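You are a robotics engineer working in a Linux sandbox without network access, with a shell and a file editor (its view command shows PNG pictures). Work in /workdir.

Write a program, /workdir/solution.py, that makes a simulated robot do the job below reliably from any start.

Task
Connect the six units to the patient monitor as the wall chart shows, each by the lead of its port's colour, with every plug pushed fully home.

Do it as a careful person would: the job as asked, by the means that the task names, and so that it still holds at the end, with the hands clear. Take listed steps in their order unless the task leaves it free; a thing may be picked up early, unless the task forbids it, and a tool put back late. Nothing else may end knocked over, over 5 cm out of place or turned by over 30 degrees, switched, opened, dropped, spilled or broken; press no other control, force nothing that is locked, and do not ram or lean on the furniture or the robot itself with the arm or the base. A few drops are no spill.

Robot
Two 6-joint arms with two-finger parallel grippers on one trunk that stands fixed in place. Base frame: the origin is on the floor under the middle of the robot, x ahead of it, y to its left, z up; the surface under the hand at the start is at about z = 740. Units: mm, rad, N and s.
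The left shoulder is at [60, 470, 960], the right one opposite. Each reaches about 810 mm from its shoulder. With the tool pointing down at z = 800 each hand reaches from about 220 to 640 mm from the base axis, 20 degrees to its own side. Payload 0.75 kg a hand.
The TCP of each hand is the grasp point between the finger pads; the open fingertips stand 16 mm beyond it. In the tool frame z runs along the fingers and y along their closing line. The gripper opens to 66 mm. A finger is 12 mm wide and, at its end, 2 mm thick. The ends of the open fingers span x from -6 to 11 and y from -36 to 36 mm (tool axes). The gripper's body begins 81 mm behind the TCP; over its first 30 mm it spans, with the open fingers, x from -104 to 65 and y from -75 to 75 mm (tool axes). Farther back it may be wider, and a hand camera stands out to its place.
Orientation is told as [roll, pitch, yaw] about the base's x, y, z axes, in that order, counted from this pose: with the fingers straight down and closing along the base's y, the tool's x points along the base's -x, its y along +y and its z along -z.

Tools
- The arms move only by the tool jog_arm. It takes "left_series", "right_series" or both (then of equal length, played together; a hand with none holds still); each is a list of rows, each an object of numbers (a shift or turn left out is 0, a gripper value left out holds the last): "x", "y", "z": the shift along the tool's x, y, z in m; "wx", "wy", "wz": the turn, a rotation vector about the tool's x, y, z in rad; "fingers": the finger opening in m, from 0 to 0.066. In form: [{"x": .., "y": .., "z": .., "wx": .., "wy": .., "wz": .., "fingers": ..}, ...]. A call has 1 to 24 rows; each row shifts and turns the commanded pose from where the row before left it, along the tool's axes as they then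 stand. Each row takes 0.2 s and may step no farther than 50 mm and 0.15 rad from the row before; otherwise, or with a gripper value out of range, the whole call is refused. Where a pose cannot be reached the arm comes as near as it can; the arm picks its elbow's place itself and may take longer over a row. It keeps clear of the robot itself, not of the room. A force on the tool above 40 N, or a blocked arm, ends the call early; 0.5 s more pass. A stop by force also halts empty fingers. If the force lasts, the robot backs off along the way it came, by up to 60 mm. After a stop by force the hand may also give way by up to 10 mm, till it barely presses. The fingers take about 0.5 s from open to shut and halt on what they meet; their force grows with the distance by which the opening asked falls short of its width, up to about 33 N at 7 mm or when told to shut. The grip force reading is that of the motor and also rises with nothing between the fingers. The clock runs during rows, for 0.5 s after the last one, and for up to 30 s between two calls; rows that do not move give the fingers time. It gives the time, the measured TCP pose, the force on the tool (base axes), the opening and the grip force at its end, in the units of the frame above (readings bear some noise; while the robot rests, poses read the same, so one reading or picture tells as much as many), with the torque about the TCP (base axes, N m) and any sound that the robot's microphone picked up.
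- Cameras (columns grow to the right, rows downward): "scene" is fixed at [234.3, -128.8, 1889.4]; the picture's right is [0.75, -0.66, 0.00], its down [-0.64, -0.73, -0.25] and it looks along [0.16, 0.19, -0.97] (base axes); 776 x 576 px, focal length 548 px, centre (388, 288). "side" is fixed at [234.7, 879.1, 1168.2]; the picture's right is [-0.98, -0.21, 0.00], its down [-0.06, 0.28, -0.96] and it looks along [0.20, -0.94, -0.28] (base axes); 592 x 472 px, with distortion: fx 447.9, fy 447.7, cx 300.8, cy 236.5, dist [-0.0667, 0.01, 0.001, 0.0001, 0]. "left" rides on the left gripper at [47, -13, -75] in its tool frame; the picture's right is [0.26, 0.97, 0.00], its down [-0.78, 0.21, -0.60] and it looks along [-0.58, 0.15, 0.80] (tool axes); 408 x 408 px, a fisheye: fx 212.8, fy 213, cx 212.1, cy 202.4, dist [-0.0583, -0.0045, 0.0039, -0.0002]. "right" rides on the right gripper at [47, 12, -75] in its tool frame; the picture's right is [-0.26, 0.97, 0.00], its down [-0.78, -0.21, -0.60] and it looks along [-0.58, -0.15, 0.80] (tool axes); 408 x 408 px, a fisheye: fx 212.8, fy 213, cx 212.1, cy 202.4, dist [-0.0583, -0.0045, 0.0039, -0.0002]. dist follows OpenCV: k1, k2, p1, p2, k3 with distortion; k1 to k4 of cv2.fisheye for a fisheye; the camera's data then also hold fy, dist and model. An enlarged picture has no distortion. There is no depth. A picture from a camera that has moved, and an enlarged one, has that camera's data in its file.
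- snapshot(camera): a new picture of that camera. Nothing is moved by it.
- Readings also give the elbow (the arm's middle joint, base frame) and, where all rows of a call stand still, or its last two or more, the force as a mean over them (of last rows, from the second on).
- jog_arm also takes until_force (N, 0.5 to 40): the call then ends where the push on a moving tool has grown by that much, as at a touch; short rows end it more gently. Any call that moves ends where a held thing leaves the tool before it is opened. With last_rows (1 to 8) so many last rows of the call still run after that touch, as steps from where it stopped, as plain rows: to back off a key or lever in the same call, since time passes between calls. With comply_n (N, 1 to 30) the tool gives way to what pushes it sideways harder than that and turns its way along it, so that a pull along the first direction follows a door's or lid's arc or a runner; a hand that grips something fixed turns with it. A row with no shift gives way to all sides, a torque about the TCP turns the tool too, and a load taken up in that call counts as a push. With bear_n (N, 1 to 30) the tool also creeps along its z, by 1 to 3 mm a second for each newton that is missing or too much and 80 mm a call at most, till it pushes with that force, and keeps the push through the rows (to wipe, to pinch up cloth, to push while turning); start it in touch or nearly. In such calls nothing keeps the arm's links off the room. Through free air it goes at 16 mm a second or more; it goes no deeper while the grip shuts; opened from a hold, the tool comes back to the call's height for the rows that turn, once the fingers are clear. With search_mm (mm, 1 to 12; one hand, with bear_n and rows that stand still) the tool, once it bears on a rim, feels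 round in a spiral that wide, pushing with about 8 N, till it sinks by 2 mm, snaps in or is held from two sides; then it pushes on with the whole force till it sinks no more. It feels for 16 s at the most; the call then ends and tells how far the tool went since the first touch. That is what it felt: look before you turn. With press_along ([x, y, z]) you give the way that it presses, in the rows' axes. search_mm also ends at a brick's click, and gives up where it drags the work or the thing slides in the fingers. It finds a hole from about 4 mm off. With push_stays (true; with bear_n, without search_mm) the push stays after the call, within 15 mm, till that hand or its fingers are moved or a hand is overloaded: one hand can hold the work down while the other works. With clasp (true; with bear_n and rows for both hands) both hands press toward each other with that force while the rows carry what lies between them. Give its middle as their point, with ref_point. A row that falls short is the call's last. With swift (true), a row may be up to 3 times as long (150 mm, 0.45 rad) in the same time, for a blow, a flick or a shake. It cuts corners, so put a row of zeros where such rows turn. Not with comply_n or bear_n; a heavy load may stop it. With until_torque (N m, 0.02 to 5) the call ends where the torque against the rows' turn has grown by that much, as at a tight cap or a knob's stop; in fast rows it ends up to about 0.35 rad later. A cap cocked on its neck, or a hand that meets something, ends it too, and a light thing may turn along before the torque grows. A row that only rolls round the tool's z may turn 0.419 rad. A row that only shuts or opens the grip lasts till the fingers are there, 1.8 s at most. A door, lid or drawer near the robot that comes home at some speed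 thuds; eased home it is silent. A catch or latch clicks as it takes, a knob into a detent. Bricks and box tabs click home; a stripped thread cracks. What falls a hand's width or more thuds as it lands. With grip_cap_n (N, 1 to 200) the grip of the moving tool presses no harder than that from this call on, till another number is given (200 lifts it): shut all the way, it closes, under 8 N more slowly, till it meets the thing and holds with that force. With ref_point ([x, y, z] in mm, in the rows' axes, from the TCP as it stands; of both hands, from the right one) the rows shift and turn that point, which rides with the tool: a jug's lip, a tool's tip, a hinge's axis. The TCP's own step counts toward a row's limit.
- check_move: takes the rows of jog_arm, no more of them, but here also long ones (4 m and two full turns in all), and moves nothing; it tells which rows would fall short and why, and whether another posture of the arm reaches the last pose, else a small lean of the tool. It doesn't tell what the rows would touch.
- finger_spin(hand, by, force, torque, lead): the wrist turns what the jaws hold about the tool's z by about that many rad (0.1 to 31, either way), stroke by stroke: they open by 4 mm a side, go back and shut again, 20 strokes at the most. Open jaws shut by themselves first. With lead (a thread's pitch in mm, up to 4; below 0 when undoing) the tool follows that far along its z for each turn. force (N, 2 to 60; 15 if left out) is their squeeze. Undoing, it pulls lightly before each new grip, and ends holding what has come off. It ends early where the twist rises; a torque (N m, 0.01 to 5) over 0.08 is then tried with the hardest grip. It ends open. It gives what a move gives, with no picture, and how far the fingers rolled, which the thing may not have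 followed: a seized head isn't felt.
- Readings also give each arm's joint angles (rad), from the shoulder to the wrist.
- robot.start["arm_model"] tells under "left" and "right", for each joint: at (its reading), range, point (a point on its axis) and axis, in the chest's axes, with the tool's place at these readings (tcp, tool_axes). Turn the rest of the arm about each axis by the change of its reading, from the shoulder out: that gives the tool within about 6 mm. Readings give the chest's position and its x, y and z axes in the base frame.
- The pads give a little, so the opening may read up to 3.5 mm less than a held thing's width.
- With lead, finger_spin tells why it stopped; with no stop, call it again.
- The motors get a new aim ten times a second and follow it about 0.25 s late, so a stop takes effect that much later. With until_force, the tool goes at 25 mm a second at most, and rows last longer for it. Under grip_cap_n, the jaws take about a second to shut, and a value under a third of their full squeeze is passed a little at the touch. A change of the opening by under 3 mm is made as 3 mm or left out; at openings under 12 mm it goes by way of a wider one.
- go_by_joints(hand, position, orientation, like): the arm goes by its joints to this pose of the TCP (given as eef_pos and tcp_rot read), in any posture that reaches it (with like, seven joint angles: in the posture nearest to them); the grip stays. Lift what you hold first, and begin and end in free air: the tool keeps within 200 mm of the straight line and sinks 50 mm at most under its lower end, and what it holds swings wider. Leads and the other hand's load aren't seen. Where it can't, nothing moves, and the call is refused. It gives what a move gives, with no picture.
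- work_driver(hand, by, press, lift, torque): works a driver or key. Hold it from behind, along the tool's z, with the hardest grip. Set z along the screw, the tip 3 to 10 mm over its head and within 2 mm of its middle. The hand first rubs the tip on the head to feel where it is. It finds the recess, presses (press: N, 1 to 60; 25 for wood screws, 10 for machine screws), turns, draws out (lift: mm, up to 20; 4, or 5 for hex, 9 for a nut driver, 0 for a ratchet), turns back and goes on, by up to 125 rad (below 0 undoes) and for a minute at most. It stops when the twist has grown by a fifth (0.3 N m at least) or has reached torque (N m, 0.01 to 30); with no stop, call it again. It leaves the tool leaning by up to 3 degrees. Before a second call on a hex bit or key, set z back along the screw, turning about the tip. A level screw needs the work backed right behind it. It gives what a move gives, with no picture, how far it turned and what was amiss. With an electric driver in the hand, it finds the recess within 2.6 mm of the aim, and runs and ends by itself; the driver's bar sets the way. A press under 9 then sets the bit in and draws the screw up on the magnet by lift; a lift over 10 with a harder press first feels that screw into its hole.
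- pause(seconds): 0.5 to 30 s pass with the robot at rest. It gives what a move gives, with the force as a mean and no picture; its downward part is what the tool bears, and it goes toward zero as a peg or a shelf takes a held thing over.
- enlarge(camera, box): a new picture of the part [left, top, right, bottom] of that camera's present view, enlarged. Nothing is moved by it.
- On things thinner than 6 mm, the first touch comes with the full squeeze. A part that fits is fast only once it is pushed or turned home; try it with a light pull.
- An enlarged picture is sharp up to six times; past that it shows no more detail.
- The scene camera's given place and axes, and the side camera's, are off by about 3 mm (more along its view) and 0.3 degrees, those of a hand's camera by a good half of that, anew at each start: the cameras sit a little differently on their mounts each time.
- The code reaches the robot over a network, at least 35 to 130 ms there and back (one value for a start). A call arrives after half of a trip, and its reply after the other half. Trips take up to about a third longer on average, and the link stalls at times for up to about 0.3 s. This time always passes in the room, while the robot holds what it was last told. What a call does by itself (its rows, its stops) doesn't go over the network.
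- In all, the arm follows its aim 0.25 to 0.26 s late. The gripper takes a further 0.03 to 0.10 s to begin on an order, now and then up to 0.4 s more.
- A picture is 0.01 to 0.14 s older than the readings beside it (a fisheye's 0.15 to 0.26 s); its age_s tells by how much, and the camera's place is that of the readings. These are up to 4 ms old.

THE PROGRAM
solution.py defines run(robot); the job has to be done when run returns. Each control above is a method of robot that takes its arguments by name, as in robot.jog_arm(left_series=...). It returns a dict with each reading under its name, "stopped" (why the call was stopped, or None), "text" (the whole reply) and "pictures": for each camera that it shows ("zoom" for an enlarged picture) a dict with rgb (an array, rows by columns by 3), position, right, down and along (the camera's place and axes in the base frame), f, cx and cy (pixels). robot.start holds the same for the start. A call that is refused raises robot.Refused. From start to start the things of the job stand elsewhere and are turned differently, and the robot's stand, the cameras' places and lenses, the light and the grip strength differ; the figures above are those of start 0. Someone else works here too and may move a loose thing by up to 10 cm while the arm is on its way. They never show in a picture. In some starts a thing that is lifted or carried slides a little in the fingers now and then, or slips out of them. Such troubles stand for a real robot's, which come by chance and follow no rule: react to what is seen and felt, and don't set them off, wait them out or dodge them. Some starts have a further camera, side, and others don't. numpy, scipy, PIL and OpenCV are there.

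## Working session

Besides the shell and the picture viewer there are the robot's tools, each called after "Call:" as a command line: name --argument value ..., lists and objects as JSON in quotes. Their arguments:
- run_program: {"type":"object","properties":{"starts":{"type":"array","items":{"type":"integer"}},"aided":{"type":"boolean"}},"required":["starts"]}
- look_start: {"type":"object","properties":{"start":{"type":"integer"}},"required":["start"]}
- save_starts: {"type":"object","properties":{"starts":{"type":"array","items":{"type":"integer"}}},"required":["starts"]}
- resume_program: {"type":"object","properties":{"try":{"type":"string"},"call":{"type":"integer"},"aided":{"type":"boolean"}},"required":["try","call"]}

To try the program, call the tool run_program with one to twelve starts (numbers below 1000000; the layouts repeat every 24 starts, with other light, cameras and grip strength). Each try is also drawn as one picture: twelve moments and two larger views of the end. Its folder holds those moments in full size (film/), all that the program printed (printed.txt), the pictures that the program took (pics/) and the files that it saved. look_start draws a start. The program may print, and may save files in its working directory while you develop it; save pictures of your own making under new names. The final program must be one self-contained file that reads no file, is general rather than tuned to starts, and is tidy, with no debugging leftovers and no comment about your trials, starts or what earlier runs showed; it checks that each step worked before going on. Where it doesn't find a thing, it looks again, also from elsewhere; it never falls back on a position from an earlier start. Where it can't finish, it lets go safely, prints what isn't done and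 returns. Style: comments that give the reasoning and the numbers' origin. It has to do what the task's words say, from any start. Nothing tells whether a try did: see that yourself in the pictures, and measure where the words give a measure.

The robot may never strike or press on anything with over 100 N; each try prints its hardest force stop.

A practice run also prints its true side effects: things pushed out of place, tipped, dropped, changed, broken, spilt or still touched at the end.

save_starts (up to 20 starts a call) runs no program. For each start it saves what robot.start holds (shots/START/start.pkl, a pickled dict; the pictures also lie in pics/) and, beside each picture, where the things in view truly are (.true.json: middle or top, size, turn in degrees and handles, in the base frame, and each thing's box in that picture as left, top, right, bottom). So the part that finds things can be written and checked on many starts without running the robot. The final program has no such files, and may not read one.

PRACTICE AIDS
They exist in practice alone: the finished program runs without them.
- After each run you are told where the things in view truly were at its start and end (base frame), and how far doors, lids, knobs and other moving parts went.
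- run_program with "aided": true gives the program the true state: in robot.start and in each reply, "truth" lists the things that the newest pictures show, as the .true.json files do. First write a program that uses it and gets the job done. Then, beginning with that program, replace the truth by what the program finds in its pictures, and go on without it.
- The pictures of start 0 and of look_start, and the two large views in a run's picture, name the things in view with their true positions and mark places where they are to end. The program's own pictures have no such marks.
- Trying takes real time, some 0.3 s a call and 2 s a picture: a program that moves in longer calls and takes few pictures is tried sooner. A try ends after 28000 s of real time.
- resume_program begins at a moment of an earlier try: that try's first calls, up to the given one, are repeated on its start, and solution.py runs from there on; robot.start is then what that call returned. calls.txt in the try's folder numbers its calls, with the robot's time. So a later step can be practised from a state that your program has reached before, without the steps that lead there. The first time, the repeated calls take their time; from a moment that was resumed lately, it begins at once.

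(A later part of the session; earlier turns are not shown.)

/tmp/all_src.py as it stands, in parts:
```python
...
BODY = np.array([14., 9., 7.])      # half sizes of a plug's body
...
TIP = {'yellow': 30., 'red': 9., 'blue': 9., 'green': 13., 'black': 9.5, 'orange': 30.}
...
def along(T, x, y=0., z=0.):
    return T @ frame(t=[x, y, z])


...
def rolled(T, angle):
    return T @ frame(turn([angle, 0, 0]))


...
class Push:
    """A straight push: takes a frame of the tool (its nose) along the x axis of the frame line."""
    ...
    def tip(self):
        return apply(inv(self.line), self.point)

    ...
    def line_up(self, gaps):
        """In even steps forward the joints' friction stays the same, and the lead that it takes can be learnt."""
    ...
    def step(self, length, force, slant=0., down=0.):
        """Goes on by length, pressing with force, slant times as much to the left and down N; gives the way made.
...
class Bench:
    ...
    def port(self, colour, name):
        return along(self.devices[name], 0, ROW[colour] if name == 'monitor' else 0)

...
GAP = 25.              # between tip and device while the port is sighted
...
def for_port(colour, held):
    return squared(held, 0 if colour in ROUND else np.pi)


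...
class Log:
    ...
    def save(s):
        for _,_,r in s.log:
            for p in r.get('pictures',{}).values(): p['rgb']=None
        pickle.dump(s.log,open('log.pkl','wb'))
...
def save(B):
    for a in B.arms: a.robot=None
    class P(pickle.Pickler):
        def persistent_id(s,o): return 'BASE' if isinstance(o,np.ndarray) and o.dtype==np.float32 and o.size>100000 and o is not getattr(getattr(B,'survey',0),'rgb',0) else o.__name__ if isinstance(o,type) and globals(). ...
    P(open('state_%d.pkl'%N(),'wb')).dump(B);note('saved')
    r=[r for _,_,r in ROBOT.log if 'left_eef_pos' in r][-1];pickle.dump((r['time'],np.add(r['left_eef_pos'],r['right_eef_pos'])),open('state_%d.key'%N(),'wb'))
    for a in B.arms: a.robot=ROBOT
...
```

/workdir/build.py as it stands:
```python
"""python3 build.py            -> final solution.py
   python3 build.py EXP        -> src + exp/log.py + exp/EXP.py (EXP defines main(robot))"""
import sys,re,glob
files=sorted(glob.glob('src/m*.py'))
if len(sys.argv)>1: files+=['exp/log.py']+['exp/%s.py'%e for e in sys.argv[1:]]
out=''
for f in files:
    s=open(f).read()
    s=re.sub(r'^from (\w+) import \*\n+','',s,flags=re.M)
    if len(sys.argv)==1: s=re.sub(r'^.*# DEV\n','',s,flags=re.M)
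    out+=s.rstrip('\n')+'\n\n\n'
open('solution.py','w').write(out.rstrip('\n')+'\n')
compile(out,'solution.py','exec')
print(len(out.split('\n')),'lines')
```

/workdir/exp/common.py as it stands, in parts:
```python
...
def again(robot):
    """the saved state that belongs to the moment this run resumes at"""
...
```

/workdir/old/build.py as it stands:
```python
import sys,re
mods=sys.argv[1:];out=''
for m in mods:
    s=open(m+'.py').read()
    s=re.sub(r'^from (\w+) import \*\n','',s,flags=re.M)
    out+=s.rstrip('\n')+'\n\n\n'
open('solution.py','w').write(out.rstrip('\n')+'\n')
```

```bash
cd /workdir; cat exp/log.py; cat ev.sh nt.sh
```

```text
import pickle,time,traceback,os,io
np.set_printoptions(precision=2,suppress=True,linewidth=200)
class Log:
    def __init__(s,robot): s.robot=robot;s.log=[('start',{},robot.start)];s.start=robot.start;s.Refused=robot.Refused;s.t=0
    def __getattr__(s,n):
        if n.startswith('__'): raise AttributeError(n)
        def f(**k):
            t=time.time();r=getattr(s.robot,n)(**k);s.t+=time.time()-t;s.log.append((n,k,r));return r
        return f
    def save(s):
        for _,_,r in s.log:
            for p in r.get('pictures',{}).values(): p['rgb']=None
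        pickle.dump(s.log,open('log.pkl','wb'))
ROBOT=None
def run(robot):
    global ROBOT
    ROBOT=robot=Log(robot);t=time.time()
    try: main(robot)
    finally:
        robot.save();print('calls',len(robot.log)-1,'real %.0f s, in calls %.0f s'%(time.time()-t,robot.t))
def eul(T): return np.r_[T[:3,3],np.degrees(Rotation.from_matrix(T[:3,:3]).as_euler('xyz'))]
def fromeul(e): return frame(Rotation.from_euler('xyz',np.radians(e[3:])).as_matrix(),e[:3])
BASE=0
def N(): return len(ROBOT.log)-1+BASE
def note(*a):
    with open('notes.txt','a') as f: print(N(),*a,file=f)

def save(B):
    for a in B.arms: a.robot=None
    class P(pickle.Pickler):
        def persistent_id(s,o): return 'BASE' if isinstance(o,np.ndarray) and o.dtype==np.float32 and o.size>100000 and o is not getattr(getattr(B,'survey',0),'rgb',0) else o.__name__ if isinstance(o,type) and globals().get(o.__name__) is o and o.__module__==Arm.__module__ else None
    P(open('state_%d.pkl'%N(),'wb')).dump(B);note('saved')
    r=[r for _,_,r in ROBOT.log if 'left_eef_pos' in r][-1];pickle.dump((r['time'],np.add(r['left_eef_pos'],r['right_eef_pos'])),open('state_%d.key'%N(),'wb'))
    for a in B.arms: a.robot=ROBOT
def restore(run,n):
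    global BASE
    class U(pickle.Unpickler):
        def persistent_load(s,p): return globals().get(p,Trouble)
    B=U(open('/workdir/runs/%s/state_%d.pkl'%(run,n),'rb')).load();BASE=n
    for a in B.arms: a.robot=ROBOT
    return B
def extra(r): return [l for l in r['text'].split('\n') if l and not l.startswith(('left_','right_','time','chest','left joints allow','right joints allow','stops so far'))]
class Abort(Exception): pass
LIMIT=[18]
def trouble_seen(B,t):
    note('TROUBLE',t);print(N(),t);LIMIT[0]-=1
    if LIMIT[0]<=0:
        B.busy.view();raise Abort
#!/bin/bash
./nt.sh $1 $2 ${3:-99999} | grep "WAY\|ROUND\|TROUBLE\|FURTHER\|HOME\|STUCK\|MISSED\|AGAIN\|TUG\|ASKEW\|RESEAT\|ORDER${4:+\\|$4}" | sed 's/the \(left\|right\) arm was stopped: //; s/ roll 0$//' | cut -c1-125
#!/bin/bash
# nt.sh RUN from to [extra grep -v pattern]
awk -v a=$2 -v b=${3:-99999} '$1>=a && $1<=b' runs/$1/notes.txt | grep -v "  gap \|saved\|skew\|grip off${4:+\\|$4}" | sed 's/\[ */[/g; s/ *\]/]/g; s/\. / /g; s/\.\]/]/g; s/  */ /g' | cut -c1-170
```

```bash
cd /workdir; ./nt.sh 047_start214 236 275 | cut -c1-200
```

```text
236 push 4 2 [12.8 0.3 -0.2 -0.4 -0 0.6] [-12 14 7] 1.00 16.9
237 push 1.5 7 [15.7 0.6 0.2 -0.2 -0 0.2] [-8 2 3] 1.00 16.9
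238 push 4 7 [18.7 0.3 0 -0.2 -0.2 0] [-14 12 5] 1.00 16.9
239 push 4 7 [19.5 0.2 -0.2 -0.3 -0 0.1] [-17 15 7] 1.00 16.9
240 push 1.5 12 [19.8 0.2 -0 -0.2 0.1 0.1] [-19 10 5] 1.00 16.9
241 push 1.5 17 [20.3 0.3 0.1 -0.1 0.1 0.3] [-22 11 4] 0.85 16.9
242 push 1.5 20 [20.8 0.2 0.1 -0 -0 0.4] [-29 20 6] 0.72 16.9
243 push 0.5 23 [20.7 0 0.1 0.1 0.1 0.2] [-30 22 5] 0.63 16.9
243 STUCK orange monitor [20.7 0 0.1] roll 0
248 port monitor 169 1.00 [-0.3 0.02 -0.01 -0 -0.11 0.04]
248 CHECK orange monitor 101 0.88 [-10.7 -0.3 -0 0 -0.1 0.6] 1.00
254 shut 16.9 of 18.0 5.0
255 push 4 2 [20.3 -0 -0.1 0.3 0.1 -0] [-9 12 8] 1.00 16.9
256 push 1.5 7 [20.3 -0.1 -0.1 0.2 0.1 -0.1] [-9 3 7] 1.00 16.9
257 push 1.5 12 [20.2 0 0.1 0.2 0.1 -0.1] [-15 6 6] 1.00 16.9
258 push 1.5 17 [20.3 0 0.3 0.2 -0 -0.1] [-20 12 6] 0.85 16.9
259 push 1.5 20 [20.4 0 0.2 0.2 -0 -0.1] [-21 9 5] 0.72 16.9
260 push 1.5 23 [20.4 -0.1 0.2 0.2 -0 -0.1] [-26 20 6] 0.63 16.9
261 push 0.5 26 [20.5 -0.2 0.1 0.1 -0 0] [-27 13 5] 0.56 16.9
262 push 0.5 29 [20.5 -0.3 0.2 0.1 -0 0] [-29 17 4] 0.50 16.9
263 push 0.5 32 [20.6 -0.4 0.3 0.1 -0.1 0] [-30 20 4] 0.45 16.9
264 AGAIN ora/mon stuck
269 port monitor 149 1.00 [-0.25 -0.07 -0.33 0.06 -0.1 0.04]
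269 CHECK orange monitor 144 0.94 [-10.6 -0.4 -0 0.7 -0.1 0.5] 1.00
275 shut 16.9 of 18.0 5.0
```

```bash
cd /workdir; cat t46.py; grep -n "TIP\b" src/m2_vision.py | head -5; grep -h "STUCK" runs/04*/notes.txt | awk '{print $3,$4,$5,$6,$7,$8,$9,$10,$11}' | sort | head -70
```

```text
import glob,re,sys,numpy as np
rows=[]
for r in sys.argv[1:]:
  for f in sorted(glob.glob('runs/%s_*/notes.txt'%r)):
    L=open(f).read().split('\n');skew=None;P=[]
    for l in L:
        w=l.split()
        if len(w)<2: continue
        if w[1]=='skew': skew=float(w[2]);P=[]
        elif w[1]=='push': P.append([float(x) for x in re.findall(r'-?\d+\.?\d*',l)[1:14]])
        elif w[1] in('HOME','STUCK','MISSED'): last=w[2:4];rows.append((f[5:-10],w[0],w[1],w[2],w[3],skew,P))
        elif w[1]=='AGAIN': rows.append((f[5:-10],w[0],'A-'+w[-1],*(w[2].split('/') if len(w)>3 else last),skew,P))
for lo,hi in((0,2),(2,5),(5,10),(10,16),(16,23),(23,90)):
    s=[r for r in rows if r[4]!='monitor' and lo<=abs(r[5])<hi and r[2][0]!='A']
    print(lo,hi,len(s),sum(r[2]=='STUCK' for r in s),sum(r[2]=='MISSED' for r in s))
s=[r for r in rows if r[4]=='monitor' and r[2][0]!='A'];print('mon',len(s),sum(r[2]=='STUCK' for r in s),sum(r[2]=='MISSED' for r in s))
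for r in rows:
    if r[2] in('STUCK','A-stuck','A-home') and r[6]:
        p=r[6][-1];print(r[0][:3],r[0][9:],*r[1:6],'F',p[1],'tip',p[2:5],'f',p[8:11])
469:    shifts = lattice(np.r_[2:-TIP[colour]:-.5], (-.7, 0, .7), [0]) @ seat[:3, :3].T
black black [ 7.8 -1.9 -0.1] roll 0 
black black [ 8.9 -3.2 -0. ] roll 0
black monitor [ 7.4 0. -1.6] roll 0 
black monitor [ 8.7 -0.3 -0.4] roll 0 
black monitor [ 9.9 -0.7 -0.2] roll 0 
black monitor [15.9 -2. 3.8] roll 0  
blue blue [ 9. 0.7 -0.3] roll 0 
blue blue [9.8 1.8 0.5] roll 0  
blue monitor [ 6.2 -0. -0.4] roll 0 
blue monitor [ 6.7 -0.6 -0.1] roll 0 
blue monitor [ 7.4 -0.1 0.1] roll 0 
blue monitor [10. -1.8 1.2] roll 0  
blue monitor [8. 1.1 0. ] roll 0 
blue monitor [9.1 0.9 0.1] roll 0  
green green [10.2 -1.2 -1.2] roll 0  
green green [10.3 -0.3 -0.7] roll 0  
green green [11.1 0.7 -1. ] roll 0 
green green [11.4 -0.5 -1.2] roll 0  
green green [11.6 -0.8 -0.9] roll 0  
green green [11.7 -1.4 -1.4] roll 0  
green green [11.9 -0.8 -0.3] roll 0  
green green [11.9 -3. -2.6] roll 0  
green green [12.7 -3.1 -1.3] roll 0  
green green [13.1 0.2 -0.7] roll 0  
green green [13.2 -0.2 -1.6] roll 0  
green green [13.6 0.4 -0. ] roll 0 
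green green [15.2 -2. -1.2] roll 0  
green green [15.3 -5. -1.4] roll 0  
green green [15.5 -1.7 0.2] roll 0  
green monitor [ 9.2 -1. 0.1] roll 0 
green monitor [10.8 0.4 -0.1] roll 0  
green monitor [11.3 0.1 -0.4] roll 0  
green monitor [11.9 0.1 0.3] roll 0  
green monitor [9.5 0.5 0.2] roll 0  
green monitor [9.9 2.6 0.1] roll 0  
orange monitor [20.5 -0.2 0. ] roll 0 
orange monitor [20.7 0. 0.1] roll 0  
orange monitor [20.8 0.7 -0.1] roll 15  
orange monitor [21.1 -0.4 -0.6] roll 0  
orange monitor [21.1 -0.5 -0.3] roll 0  
orange monitor [21.4 -1.8 -1. ] roll -15 
orange monitor [21.7 -0.1 -0.1] roll 0  
orange monitor [21.8 -2.3 -0.7] roll -15  
orange monitor [24.5 0.3 0.3] roll 0  
orange orange [20.1 -3. 0.1] roll -15  
orange orange [20.2 -3.5 1.2] roll -15  
orange orange [20.6 -6. 2.2] roll -15  
orange orange [21. -0.5 -1. ] roll -45 
orange orange [21.2 1.8 0.4] roll 0  
orange orange [21.6 -0.8 -0.1] roll 0  
orange orange [22. -3.9 -2.3] roll -30  
orange orange [22.3 -4.8 -1.5] roll -30  
orange orange [22.5 0.3 -2. ] roll 0 
orange orange [22.5 1.5 -0.5] roll 0  
orange orange [23.2 -6.8 -1.1] roll -30  
orange orange [23.5 -2. -0.2] roll -30  
orange orange [23.7 -1.5 -0.1] roll -30  
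orange orange [23.8 -7.9 -0.5] roll -30  
orange orange [25.7 6.2 0.2] roll 0  
orange orange [27. 2. -1.1] roll 0  
orange orange [28.6 7.3 -0.3] roll 0  
orange orange [29. 6.5 -0.4] roll 0  
red monitor [ 8.1 0.5 -0.1] roll 0 
red red [ 6.9 1.5 -0.5] roll 0 
red red [10.2 -2.6 -2.2] roll 0  
red red [12. -2.7 -2.1] roll 0  
yellow monitor [20.5 0.2 -0.3] roll 0  
yellow monitor [20.6 -0.9 -0.3] roll 0  
yellow monitor [21. -0.7 -0.1] roll 0  
yellow monitor [21. 0. -0.3] roll 0  
```

```bash
cd /workdir; ./ev.sh 047_start214 0 | head -70
```

```text
84 ROUND orange aloft [424 172 748 -1 1 -59] left [45 0 0 6] [460 -106 -71]
209 ORDER ('orange', 'yellow', 'green', 'black', 'blue', 'red')
215 WAY orange monitor [488 107 749 -0 1 35] left [45 0 0 1] 
243 STUCK orange monitor [20.7 0 0.1]
264 AGAIN ora/mon stuck
285 AGAIN ora/mon stuck
306 AGAIN ora/mon stuck
325 AGAIN ora/mon stuck
344 AGAIN ora/mon stuck
356 WAY orange orange [462 -104 750 -5 5 -53] right [35 0 0 1] 
388 STUCK orange orange [22.5 1.5 -0.5]
412 AGAIN ora/ora stuck
431 AGAIN ora/ora home
442 WAY yellow monitor [349 190 743 -1 -2 91] left [45 0 0 1] 
472 HOME yellow monitor [31.4 0.3 -0.1]
480 WAY yellow yellow [286 304 748 -20 11 112] left [45 0 0 1] 
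511 HOME yellow yellow [31.6 0.5 -0.5]
525 WAY green monitor [401 -139 749 0 1 -87] left [45 0 0 1] 
539 TROUBLE out of reach
540 FURTHER out of reach
560 WAY green monitor [486 155 750 -1 1 24] left [45 0 0 1] 
586 HOME green monitor [14.8 0.7 -0]
599 WAY green green [356 -133 749 3 1 -85] right [45 0 0 1] 
626 HOME green green [17.4 -2.5 -0.4]
634 ROUND black monitor [498 -232 750 -3 1 -43] right [20 0 0 6] [399 53 57] 
664 ROUND black monitor [400 47 751 -2 1 54] left [20 0 0 6] [386 106 54] pivot
683 TUG black [400 47 751 -2 1 54] [366 -1 749 0 0 120] right [20 0 0 2] [442 -147 749 0 0 120]
717 TROUBLE the cameras find no place to look from
734 ROUND black monitor [446 -97 752 92 -3 108] right [20 0 -90 6] [353 35 108] 
771 WAY black monitor [441 -77 750 -2 -0 -17] left [45 0 0 1] 
797 HOME black monitor [10.6 0.5 0.2]
833 WAY black black [313 -379 750 90 19 53] right [25 0 -90 1] 
836 TROUBLE the black plug is no longer where it was
877 WAY black black [354 -367 752 56 23 43] right [25 0 -56 1] 
880 TROUBLE the black plug is no longer where it was
895 TUG black [354 -367 752 56 23 43] [362 8 749 0 0 -30] left [20 0 0 2] [471 157 749 0 0 -30]
933 TROUBLE the black plug lies out of reach
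951 TUG black [540 99 751 -63 19 23] [472 165 749 0 0 160] left [0 0 0 2] [447 98 749 0 0 160]
963 TROUBLE stopped in row 6 (left hand): the arm was blocked; the commanded pose is now the measured one
987 TROUBLE the black plug lies out of reach
1002 TUG black [446 187 747 -10 3 160] [491 171 749 0 0 0] left [45 0 0 2] [470 84 749 0 0 0]
1016 TROUBLE something lies under the fingers
1035 WAY blue monitor [362 542 749 2 0 103] left [45 0 0 1] 
1062 STUCK blue monitor [9.1 0.9 0.1]
1084 AGAIN blu/mon stuck
1094 WAY blue blue [341 470 749 3 -0 94] left [45 0 0 1] 
1120 HOME blue blue [19.5 0.3 -0.1]
1130 WAY red monitor [277 404 749 -0 2 123] left [45 0 0 1] 
1157 HOME red monitor [10.7 0.3 0]
1165 WAY red red [270 356 749 -3 -1 135] left [45 0 0 1] 
1192 HOME red red [18.6 0.7 0.3]
1229 AGAIN ora/mon stuck
1246 AGAIN ora/mon stuck
1263 AGAIN ora/mon stuck
1284 AGAIN ora/mon stuck
1305 AGAIN ora/mon stuck
1335 TROUBLE the black plug lies out of reach
1383 TROUBLE the black plug lies out of reach
1399 TUG black [444 180 753 77 -5 162] [476 163 749 0 0 150] left [45 1 0 2] [470 100 749 0 0 150]
1472 TROUBLE the black plug lies out of reach
1488 TUG black [443 130 767 -80 20 171] [486 91 749 0 0 10] left [20 0 0 2] [438 121 749 0 0 10]
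1530 TROUBLE the black plug lies out of reach
1545 TUG black [412 159 754 91 -12 138] [437 133 749 0 0 140] left [20 1 0 2] [451 75 749 0 0 140]
1579 TROUBLE the black plug lies out of reach
1594 TUG black [431 150 752 89 -6 145] [473 124 749 0 0 170] left [20 1 0 2] [443 76 749 0 0 170]
1596 TROUBLE the black cable is no longer where it was
1619 TROUBLE the black plug lies out of reach
1634 TUG black [432 151 750 90 -12 145] [474 124 749 0 0 170] left [20 1 0 2] [445 76 749 0 0 170]
1636 TROUBLE the black cable is no longer where it was
1660 TROUBLE the black plug lies out of reach
```

```bash
cd /workdir; ls runs/047_start214/ | grep key | sort -t_ -k2 -n | head -12 | tr '\n' ' '; sed -n 1,40p src/m2_vision.py | grep -n "TIP\|ROUND\|BODY" ; grep -n "^TIP\|^ROUND\|^BODY\|^RELIEF\|^SHORT" src/*.py; cat src/m5_scene.py
```

```text
state_52.key state_82.key state_209.key state_226.key state_349.key state_369.key state_436.key state_454.key state_475.key state_492.key state_514.key state_553.key src/m1_geom.py:25:BODY = np.array([14., 9., 7.])      # half sizes of a plug's body
src/m1_geom.py:26:RELIEF = 12.                        # the cone between body and cable
src/m1_geom.py:27:TIP = {'yellow': 30., 'red': 9., 'blue': 9., 'green': 13., 'black': 9.5, 'orange': 30.}
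src/m1_geom.py:28:SHORT = ('yellow', 'orange')           # these leads are 300 mm long, the others 500
src/m1_geom.py:29:ROUND = ('yellow', 'black', 'orange')  # these tips go in at any roll
from m4_room import *

# ---------------------------------------------------------------- the bench
STAND = box(np.eye(4), [-400, -610, 0], [182, 610, 834], 8)  # the slab that carries the arms
OPEN = 66.
UNIT_PLACES = np.r_[-130:140:3.], np.r_[-620:-140:3., 140:620:3.]  # where units are looked for, beside the monitor
MONITOR = [0, -121, -40], [112, 121, 172]  # its corners, from the middle of its ports
DEPTH, HALF_WIDTH = 110., 34.  # of a unit
TOP = {'red': 116, 'blue': 92, 'yellow': 116, 'orange': 88, 'green': 66, 'black': 66}  # over the port, with cuff or button
PARK = np.array([0., -.45, 1.75, 0., 1.5, 0.])               # drawn back, clear of the bench and of the other arm


def label(name):
    return name if name == 'monitor' else name + ' unit'


def sight_pose(arm, eye, target, towards, roll):
    """The tool pose that puts the camera at eye and the target in the direction towards (tool axes)."""
    line = unit(target - eye)
    level = unit(np.cross([0, 0, 1], line))
    R = turn(roll * line) @ Rotation.align_vectors([line, level], [unit(towards), [0, 1, 0]], [1e4, 1])[0].as_matrix()
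    return frame(R, eye - R @ arm.mount[:3, 3])


def cables_before(view, device):
    """The colours that cross the upper part of a unit's face. Black cannot be told from its lettering."""
    P = apply(device, lattice([0], np.r_[-40:41], np.r_[18:61]).reshape(81, -1, 3))
    return {colour for colour in HUE if view.area(P, colour) > 15}


def is_port(view, colour, plate):
    """The side of a plug can pass for a plate; a true one has a plug before it, or shows all its edges and its hole."""
    if view.cover(apply(plate, lattice((-24, -19, -14), (-5, 0, 5), [0])), colour, .75).mean() > .4:
        return True
    filled = view.cover(apply(plate, lattice([0], (-1, 0, 1), (-1, 0, 1))), colour).mean() > .7 and colour != 'black'
    return not filled and Fit(view, plate, spread(1, 1, .5, .003, .003, .02), device_model(colour)).share > .85


class Bench:
    """What is known of the monitor and the units, and moves that keep clear of them."""

    def __init__(self, robot):
        self.arms = [Arm(robot, hand) for hand in SHOULDER]
        self.calibration = Calibration(self.arms)
        self.devices = self.calibration.devices
        self.rng = np.random.default_rng(1)
        self.colours = []    # of the units, once they have been looked for
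        self.busy = None     # the arm that is out over the bench
        self.home = set()    # (colour, device) of the plugs that are in
        self.draped = set()  # the leads whose loops lie on a unit
        self.backed = None   # the monitor's pose once it stands against the rail

    @property
    def table(self):
        return self.calibration.table

    @property
    def bench(self):
        """The frame along which rail and wall run."""
        return self.devices['monitor'] if self.backed is None else self.backed

    def port(self, colour, name):
        return along(self.devices[name], 0, ROW[colour] if name == 'monitor' else 0)

    def seats(self, colour=None):
        """Poses of the plugs that are in."""
        return [along(self.port(*key), -BODY[0]) for key in sorted(self.home) if colour in (None, key[0])]

    def obstacles(self, margin):
        boxes = [STAND, box(np.eye(4), [-100, -900, 0], [1200, 900, self.table - 4], margin)]
        if 'monitor' not in self.devices:
            return boxes + [box(np.eye(4), [440, -900, 0], [1200, 900, 960], margin)]
        boxes += [box(self.devices['monitor'], *MONITOR, margin), box(self.bench, [130, -900, -40], [400, 900, 900], 0)]
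        boxes += [box(T, [-30, -9, -7], BODY, min(margin, 12)) for T in self.seats()]
        if self.colours:
            return boxes + [box(self.devices[c], [0, -35, -40], [112, 35, TOP[c]], margin) for c in self.colours]
        return boxes + [box(self.bench, [-50, -700, -40], [200, 700, 112], margin)]

    def hidden(self, view, P):
        """Whether a device stands between the camera and the points."""
        covered = np.zeros(P.shape[:-1], bool)
        for name, T in self.devices.items():
            centre, half = ([57, 0, 65], [55, 120, 105]) if name == 'monitor' else ([57, 0, 10], [55, 34, 50])
            covered |= crosses_box(apply(inv(T), view.eye), apply(inv(T), P), centre, half) < 1
        return covered

    def behind_seats(self, view, P):
        covered = np.zeros(P.shape[:-1], bool)
        for T in self.seats():
            covered |= crosses_box(apply(inv(T), view.eye), apply(inv(T), P), [0, 0, 0], BODY + 2) < 1
        return covered

    def free(self, arm, margin, ends=(), opening=None, held=None, leeway=0.):
        """A test of postures. The margin shrinks towards the ends of a move, which may lie close to things; a move
        that begins in touch with something may go no deeper."""
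        boxes, opening, tcps = self.obstacles(margin), opening or arm.opening, [links(arm.hand, q)[3] for q in ends]
        if ends:
            leeway = max(leeway, 1 - clearance(arm, ends[0], boxes, opening, held, 0)[0])

        def test(qs):
            share = np.min([np.ones(len(qs))] + [norm(links(arm.hand, qs)[3] - tcp) / 150 for tcp in tcps], 0)
            return arm.within(qs, .03) & (clearance(arm, qs, boxes, opening, held, share) > -leeway)
        return test

    def travel(self, arm, q, margin=25, opening=None):
        self.use(arm)
        for margin in (margin, margin / 3):
            route = plan(arm.q, q, self.free(arm, margin, [arm.q, q], min(arm.opening, opening or OPEN)), self.rng)
            if route:
                return arm.swing(route, rest=3, fingers=opening)
        raise Trouble(f'no free way for the {arm.hand} arm')

    def use(self, arm):
        """One arm at a time is out over the bench."""
        if self.busy not in (None, arm):
            self.travel(self.busy, PARK)
        self.busy = arm

    def arms_for(self, point):
        """The arm on the point's side first; near the middle, the one that is out already."""
        return sorted(self.arms, key=lambda arm: -arm.side * point[1] - 200 * (arm is self.busy))

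    def viewpoints(self, arm, target, low, high, count, margin, roll=.3):
        """Postures from which the camera, somewhere in the box low to high, sees the target past the fingers."""
        options = []
        for _ in range(count):
            towards = np.array([5, 0, 16]) - arm.mount[:3, 3] + self.rng.uniform([0, -12, 0], [18, 12, 0])
            T = sight_pose(arm, self.rng.uniform(low, high), target, towards, self.rng.uniform(-roll, roll))
            options += [q for q in arm.postures(T) if abs(q[4]) > .25]
        options = np.reshape(options, (-1, 6))
        return options[self.free(arm, margin, opening=OPEN)(options)] if len(options) else options

    def calibrate(self, arm, wanted=7):
        """Sights the monitor from the postures that tell most about the arm's errors."""
        count = 0
        for aside in np.resize([0, 110, -110, 200, -200], 2 * wanted):
            if count < 2:
                target = apply(self.devices['monitor'], [0, 0, 50]) if self.devices else np.array([520., aside, 820])
                options = self.viewpoints(arm, target, [170, -120, 960], [260, 120, 1060], 20, 70)
                q = min(options, key=lambda q: norm(q - arm.q) - 3 * np.sign(q[4]))
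            else:
                monitor = self.devices['monitor']
                target = apply(monitor, [0, 0, 55])
                options = self.viewpoints(arm, target, target + [-330, -230, 30], target + [-170, 230, 220], 80, 50, 1.)
                precision = np.linalg.inv(spread(.7, .7, .7, .003, .003, .003))
                q = max(options, key=lambda q: np.linalg.slogdet(
                    np.eye(6) + precision @ self.calibration.doubt('monitor', arm, q))[1] - .1 * norm(q - arm.q))
            self.travel(arm, q, 45)
            view = arm.view(target, 170 if count == 0 else 135)
            guess = find_row(view, self.table + PORT_HEIGHT)
            if guess is None:
                note('no row')  # DEV
                continue
            view.balance(apply(guess, lattice([0], np.r_[-100:101:4], np.r_[18:42:4])), 1 / (count + 1))
            fit = Fit(view, guess, spread(8, 4, 4, .07, .07, .07), device_model('monitor'))
            note(arm.hand, q, fit.hits, '%.2f' % fit.share, eul(fit.pose))  # DEV
            if fit.share > .7 and fit.hits > 200:
                self.calibration.add('monitor', fit)
                note('     ', np.degrees(arm.offsets), eul(self.devices['monitor']), self.table)  # DEV
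                count += 1
                if count == wanted:
                    return
        if count < 4:
            raise Trouble('the monitor was not found')

    def face(self, target, low, high):
        """Turns a camera on a target, by the nearest free posture that has it in a box relative to the target. What
        lies close before a shoulder can only be seen more steeply."""
        for nearer, count, arm in itertools.product((1, .7, .4), (30, 200), self.arms_for(target)):
            options = self.viewpoints(arm, target, *target + np.multiply([low, high], [nearer, 1, 1]), count, 30)
            if len(options):
                self.travel(arm, min(options, key=lambda q: norm(q - arm.q) - 3 * np.sign(q[4])), opening=OPEN)
                return arm
        raise Trouble('the cameras find no place to look from')

    def find_units(self, side):
        """Looks along one side of the monitor, further views following only while a unit is missing. A shadow can pass
        for the black plate, so that has to show in a second, nearer view too."""
        def fit_plate(view, colour, guess):
            fit = Fit(view, guess, spread(3, 3, 1, .004, .004, .2), device_model(colour))
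            note(colour, fit.hits, '%.2f' % fit.share, eul(inv(monitor) @ fit.pose))  # DEV
            return fit if fit.share > .7 and fit.hits > 55 else None

        monitor = self.devices['monitor']
        for y, x in ((240, -250), (370, -250), (170, -170), (300, -170), (450, -220), (540, -250), (280, -300)):
            if sum((T[1, 3] - monitor[1, 3]) * side > 100 for T in self.devices.values()) == 3:
                return
            target = apply(monitor, [-15, side * y, 0])
            view = self.face(target, [x - 30, -60, 150], [x + 30, 60, 200]).view(target, 125)
            for colour in sorted(set(COLOURS) - set(self.devices), reverse=True):
                guess = find_plate(view, monitor, colour, *UNIT_PLACES, self.port(colour, 'monitor'))
                if guess is None or any(abs((T - guess)[:3, 3] @ monitor[:3, 1]) < 50 for T in self.devices.values()):
                    continue
                fit = fit_plate(view, colour, guess)
                if fit and colour == 'black':
                    target = apply(monitor, np.minimum(apply(inv(monitor), guess[:3, 3]), [0, np.inf, 0]))
                    arm = self.face(target, [-200, -40, 110], [-150, 40, 200])
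                    fit = fit_plate(arm.view(guess[:3, 3], 70), colour, fit.pose)
                if fit:
                    self.calibration.add(colour, fit)
                    self.draped |= cables_before(view, fit.pose)

    def guesses(self, view, colour, name, reach):
        """Rough poses of a device within reach of where it was. A lead can swing a unit round, and its plug then shows
        best which way it faces."""
        def near_other(view, P):
            return norm((P - other[:3, 3])[..., :2]) < 40

        port, guesses = self.port(colour, name), []
        other = self.devices.get(colour, np.eye(4)) if name == 'monitor' else self.port(colour, 'monitor')
        for yaw in (0, .6, -.6, 1.1, -1.1) if reach > 60 and name != 'monitor' else [0]:
            found = find_plate(view, port @ upright([0, 0, 0], yaw), colour, np.r_[-reach:reach:3.], np.r_[-reach:reach:1.5], other)
            guesses += [] if found is None else [found @ inv(port) @ self.devices[name]]
        if name == 'monitor':
            row = find_row(view, self.table + PORT_HEIGHT)
            turned = [nudge(T, np.r_[yaw * ROW[colour], 0, 0, 0, 0, yaw]) for T in guesses for yaw in (.2, -.2, .4, -.4)]
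            return [self.devices[name]] + guesses + [row] * (row is not None) + turned * (reach > 60)
        if (colour, name) in self.home:
            for hint in find_shapes(view, PLUG_SHAPE, colour, port[:3, 3], reach + 40, near_other)[:2]:
                plug = fit_loose(view, colour, hint, near_other).pose
                if abs((plug - port)[2, 3]) < 10:
                    guesses.append(along(upright(view.on_level(view.project(plug[:3, 3]), port[2, 3]), yaw_of(plug)), BODY[0]))
        return guesses

    def sight(self, view, colour, name, reach, hidden):
        """Whether the view shows a device within reach of where it was; if so, the device is placed anew."""
        before, yaws = self.devices[name], (.01, .06, .2) if name == 'monitor' else (.08, .3)
        for guess, yaw in itertools.product(self.guesses(view, colour, name, reach), yaws):
            self.devices[name] = guess  # with the plugs that hide part of it
            fit = Fit(view, guess, spread(4, 2.5, 1, .003, .003, yaw), device_model(name), hidden)
            note('port', name, fit.hits, '%.2f' % fit.share, eul(inv(before) @ fit.pose))  # DEV
            if fit.hits > 40 and fit.share > .62 and ((name, name) not in self.home or is_port(view, colour, fit.pose)):
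                self.devices[name] = level(fit.pose)
                return True
        self.devices[name] = before
        return False

    def find_device(self, colour, name, aside=0):
        """Looks for a device where it was, then more widely and from elsewhere."""
        target = self.port(colour, name)[:3, 3]
        for reach, back, side in ((45, 150, aside), (120, 230, 0), (150, 220, 120), (150, 220, -120)):
            view = self.face(target, [-back - 40, side - 35, 150], [-back, side + 35, 200]).view(target, reach + 20)
            if self.sight(view, colour, name, reach, self.behind_seats):
                return view
        raise Trouble(f'the {colour} port of the {label(name)} was not found')

    def skew(self, name):
        return wrap(yaw_of(self.devices[name]) - yaw_of(self.bench))

    def slack(self, name):
        """How far a device stands before the rail; all are equally deep. A unit may bear on it by one corner."""
        corners = lattice([DEPTH], np.array([-1, 1]) * (MONITOR[1][1] if name == 'monitor' else HALF_WIDTH), [0])
        gaps = DEPTH - apply(inv(self.bench) @ self.devices[name], corners)[:, 0]
        return gaps.max() if name == 'monitor' else gaps.min()

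    def fingertips_before(self, line, opening):
        """Brings a hand's fingertips before a device's face, ready to push along a line."""
        options = []
        for (rank, arm), tilt in itertools.product(enumerate(self.arms_for(line[:3, 3])), np.radians([45, 55, 35])):
            nose = frame((turn([0, -tilt, 0]) @ DOWN).T, [0, 0, 15.5])  # between the fingertips' front corners
            for q in arm.postures(along(line, -30) @ inv(nose)):
                path = arm.follow(q, [along(line, -8) @ inv(nose)])
                if path and self.free(arm, 3, opening=opening)(np.array(path)).all():
                    cost = norm(q - arm.q) + 25 * max(0, .4 - abs(q[4])) + 8 * abs(tilt - np.pi / 4) + 4 * rank
                    options.append((cost + 20 * (not arm.follow(q, [along(line, 45) @ inv(nose)])), arm, nose, q))
        if not options:
            raise Trouble('a device that stands off the rail cannot be reached')
        _, arm, nose, q = min(options, key=lambda option: option[0])
        self.travel(arm, q, opening=opening)
        push = Push(arm, nose, line)
        push.line_up((16, 9, 2))
        return push

    def back_up_monitor(self):
        """Slides the monitor against the rail: pushed at an outer port it turns away at 14 N, and a plug takes up to
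        25. Its ends are pushed by turns; each push brings the other end forward by a third as much."""
        ahead = np.median([yaw_of(T) for T in self.devices.values()])
        side = 1 if yaw_of(self.devices['monitor']) > ahead else -1
        for count in range(7):
            line = along(self.devices['monitor'], 0, 72 * side, 20)  # above the plugs
            push, force = self.fingertips_before(line, 18), 11
            while force < 21 and norm(push.arm.force) < 30 and push.tip[0] < 35:
                made = push.step(2, force)
                force += 3 if made < 1.5 else -1.5 * (made > 5)  # at speed it would strike the rail
            made = max(0, push.tip[0])
            note('backed monitor', push.tip.round(1))  # DEV
            push.withdraw(40)
            if made > 2:  # it turns about a point some 135 mm from the push
                self.devices['monitor'] = along(line @ upright([made, 0, 0], -side * made / 135), 0, -72 * side, -20)
                self.find_device('blue', 'monitor')
            if count and made < 6:
                return
            side = -side

    def back_up(self, colour):
        """Slides a unit straight back until the rail holds it: it gives way to 2 N."""
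        height = 13 * ((colour, colour) in self.home)  # just above its plug
        push = self.fingertips_before(raised(self.devices[colour], height), 30)
        while push.tip[0] < 130 and (push.step(8, 3) > 3 or push.step(2.5, 7) > 1.2):
            pass
        self.devices[colour] = along(push.line, max(0, push.tip[0] - 1), 0, -height)
        note('backed', colour, push.tip, 'slack %.0f' % self.slack(colour))  # DEV
        push.withdraw(40)

    def settle(self, colour, name):
        """Finds a device anew, and backs it up if a lead has drawn it off the rail."""
        self.find_device(colour, name)
        if name == 'monitor' and self.slack(name) > 15:
            self.back_up_monitor()
        elif name != 'monitor' and self.slack(name) > (25 if (colour, name) in self.home else 8):
            self.back_up(name)
```

```bash
cd /workdir; cat > exp/e17.py <<'E'
def main(robot):
    B=again(robot);colour,name=B.task;arm=B.busy
    nose = along(for_port(colour, arm.held), BODY[0] + TIP[colour])
    push = Push(arm, nose, B.port(colour, name))
    push.line_up((GAP, 19, 14, 10, 6, 2))
    while push.tip[0]<11: push.step(4,2)
    for f in (7,7,7,12,17): push.step(4 if f<10 else 1.5,f)
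    save(B);pickle.dump((push.nose,push.line,push.lead),open('/workdir/push17.pkl','wb'))
    line=push.line
    for f in (17,17,17,17,20,20,20,20,23,23,23,23,26,26,26,26,29,29,29,29):
        s=-s if 's' in dir() else 1
        push.line=rolled(line,.15*s)
        push.step(.5,f)
        if arm.snapped: break
E
python3 build.py common e17
```

```text
2566 lines
```

Call:
resume_program --try "047_start214" --call 226

```text
start 214: the program ran to its end; ended at 425 s after 19 calls; force stops 0; side effects: pm monitor is still touched; pm orange lead b is still touched; picture: runs/048_start214/film.png
truly, at the start (base frame, mm): red lead middle [357.0, 277.0, 744.0]; red plug middle [253.0, 376.0, 747.0], turned 37.0 degrees; red plug middle [290.0, 401.0, 747.0], turned 33.0 degrees; blue lead middle [368.0, 415.0, 743.0]; blue plug middle [319.0, 533.0, 747.0], turned 12.0 degrees; blue plug middle [364.0, 543.0, 747.0], turned 12.0 degrees; yellow lead middle [326.0, 105.0, 743.0]; yellow plug middle [317.0, 208.0, 747.0], turned -8.0 degrees; yellow plug middle [363.0, 201.0, 747.0], turned -8.0 degrees; orange lead middle [399.0, 263.0, 743.0]; orange plug middle [430.0, 166.0, 747.0], turned -149.0 degrees; orange plug middle [471.0, 188.0, 747.0], turned -148.0 degrees; green lead middle [375.0, -13.0, 743.0]; green plug middle [357.0, -142.0, 747.0], turned -178.0 degrees; green plug middle [403.0, -140.0, 747.0], turned -178.0 degrees; black lead middle [437.0, -123.0, 743.0]
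truly, at the end (base frame, mm): red lead middle [357.0, 285.0, 743.0]; red plug middle [252.0, 378.0, 747.0], turned 36.0 degrees; red plug middle [283.0, 410.0, 747.0], turned 40.0 degrees; blue lead middle [368.0, 415.0, 743.0]; blue plug middle [319.0, 533.0, 747.0], turned 12.0 degrees; blue plug middle [364.0, 543.0, 747.0], turned 12.0 degrees; yellow lead middle [325.0, 105.0, 743.0]; yellow plug middle [317.0, 208.0, 747.0], turned -8.0 degrees; yellow plug middle [350.0, 203.0, 747.0], turned 0.0 degrees; orange lead middle [437.0, 24.0, 757.0]; orange plug middle [469.0, -112.0, 748.0], turned -141.0 degrees; orange plug middle [553.0, 104.0, 780.0], turned -76.0 degrees; green lead middle [375.0, -13.0, 743.0]; green plug middle [357.0, -142.0, 747.0], turned -178.0 degrees; green plug middle [403.0, -140.0, 747.0], turned -178.0 degrees; black lead middle [437.0, -123.0, 743.0]
restored 047_start214/state_226.key 1.2
calls 19 real 68 s, in calls 67 s
```

```bash
cd /workdir; ./nt.sh 048_start214 0
```

```text
233 push 4 2 [4.9 1 0.1 -0 0.2 0.1] [-4 7 4] 1.00 16.9
234 push 4 2 [10.7 0.6 0.3 -0.1 0.3 -0] [-6 10 5] 1.00 16.9
235 push 4 2 [13 0.6 -0.1 -0.5 0.3 0.5] [-10 13 8] 1.00 16.9
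236 push 4 7 [14.9 0.1 -0.6 -0.3 0.3 0.2] [-14 10 8] 1.00 16.9
237 push 4 7 [17.3 -0.1 -0.8 -0.4 0.2 0] [-15 14 7] 1.00 16.9
238 push 4 7 [18.5 -0.1 -0.7 -0.3 0.2 0] [-17 15 7] 1.00 16.9
239 push 1.5 12 [18.5 -0 -0.6 -0.2 0.3 0.1] [-21 11 7] 1.00 16.9
240 push 1.5 17 [18.6 -0 -0.5 -0.2 0.3 0.1] [-24 15 6] 0.85 16.9
241 push 0.5 17 [21.2 -0.3 -0.3 -0.5 0.1 0] [-22 14 1] 0.85 16.9
242 push 0.5 17 [25 0.5 -1.9 0.4 -0.5 0.4] [-19 1 7] 0.85 16.9
243 push 0.5 17 [28.3 0.2 -1.8 -0.6 0.3 0.1] [-21 12 -0] 0.85 16.9
244 push 0.5 17 [31.1 0.4 -2.6 0.4 -0.1 0.2] [-19 -0 7] 0.85 16.9
245 push 0.5 20 [35.1 0.5 -2.4 -1.3 0.3 0.6] [-21 15 -2] 0.72 16.9 heard: snap
```

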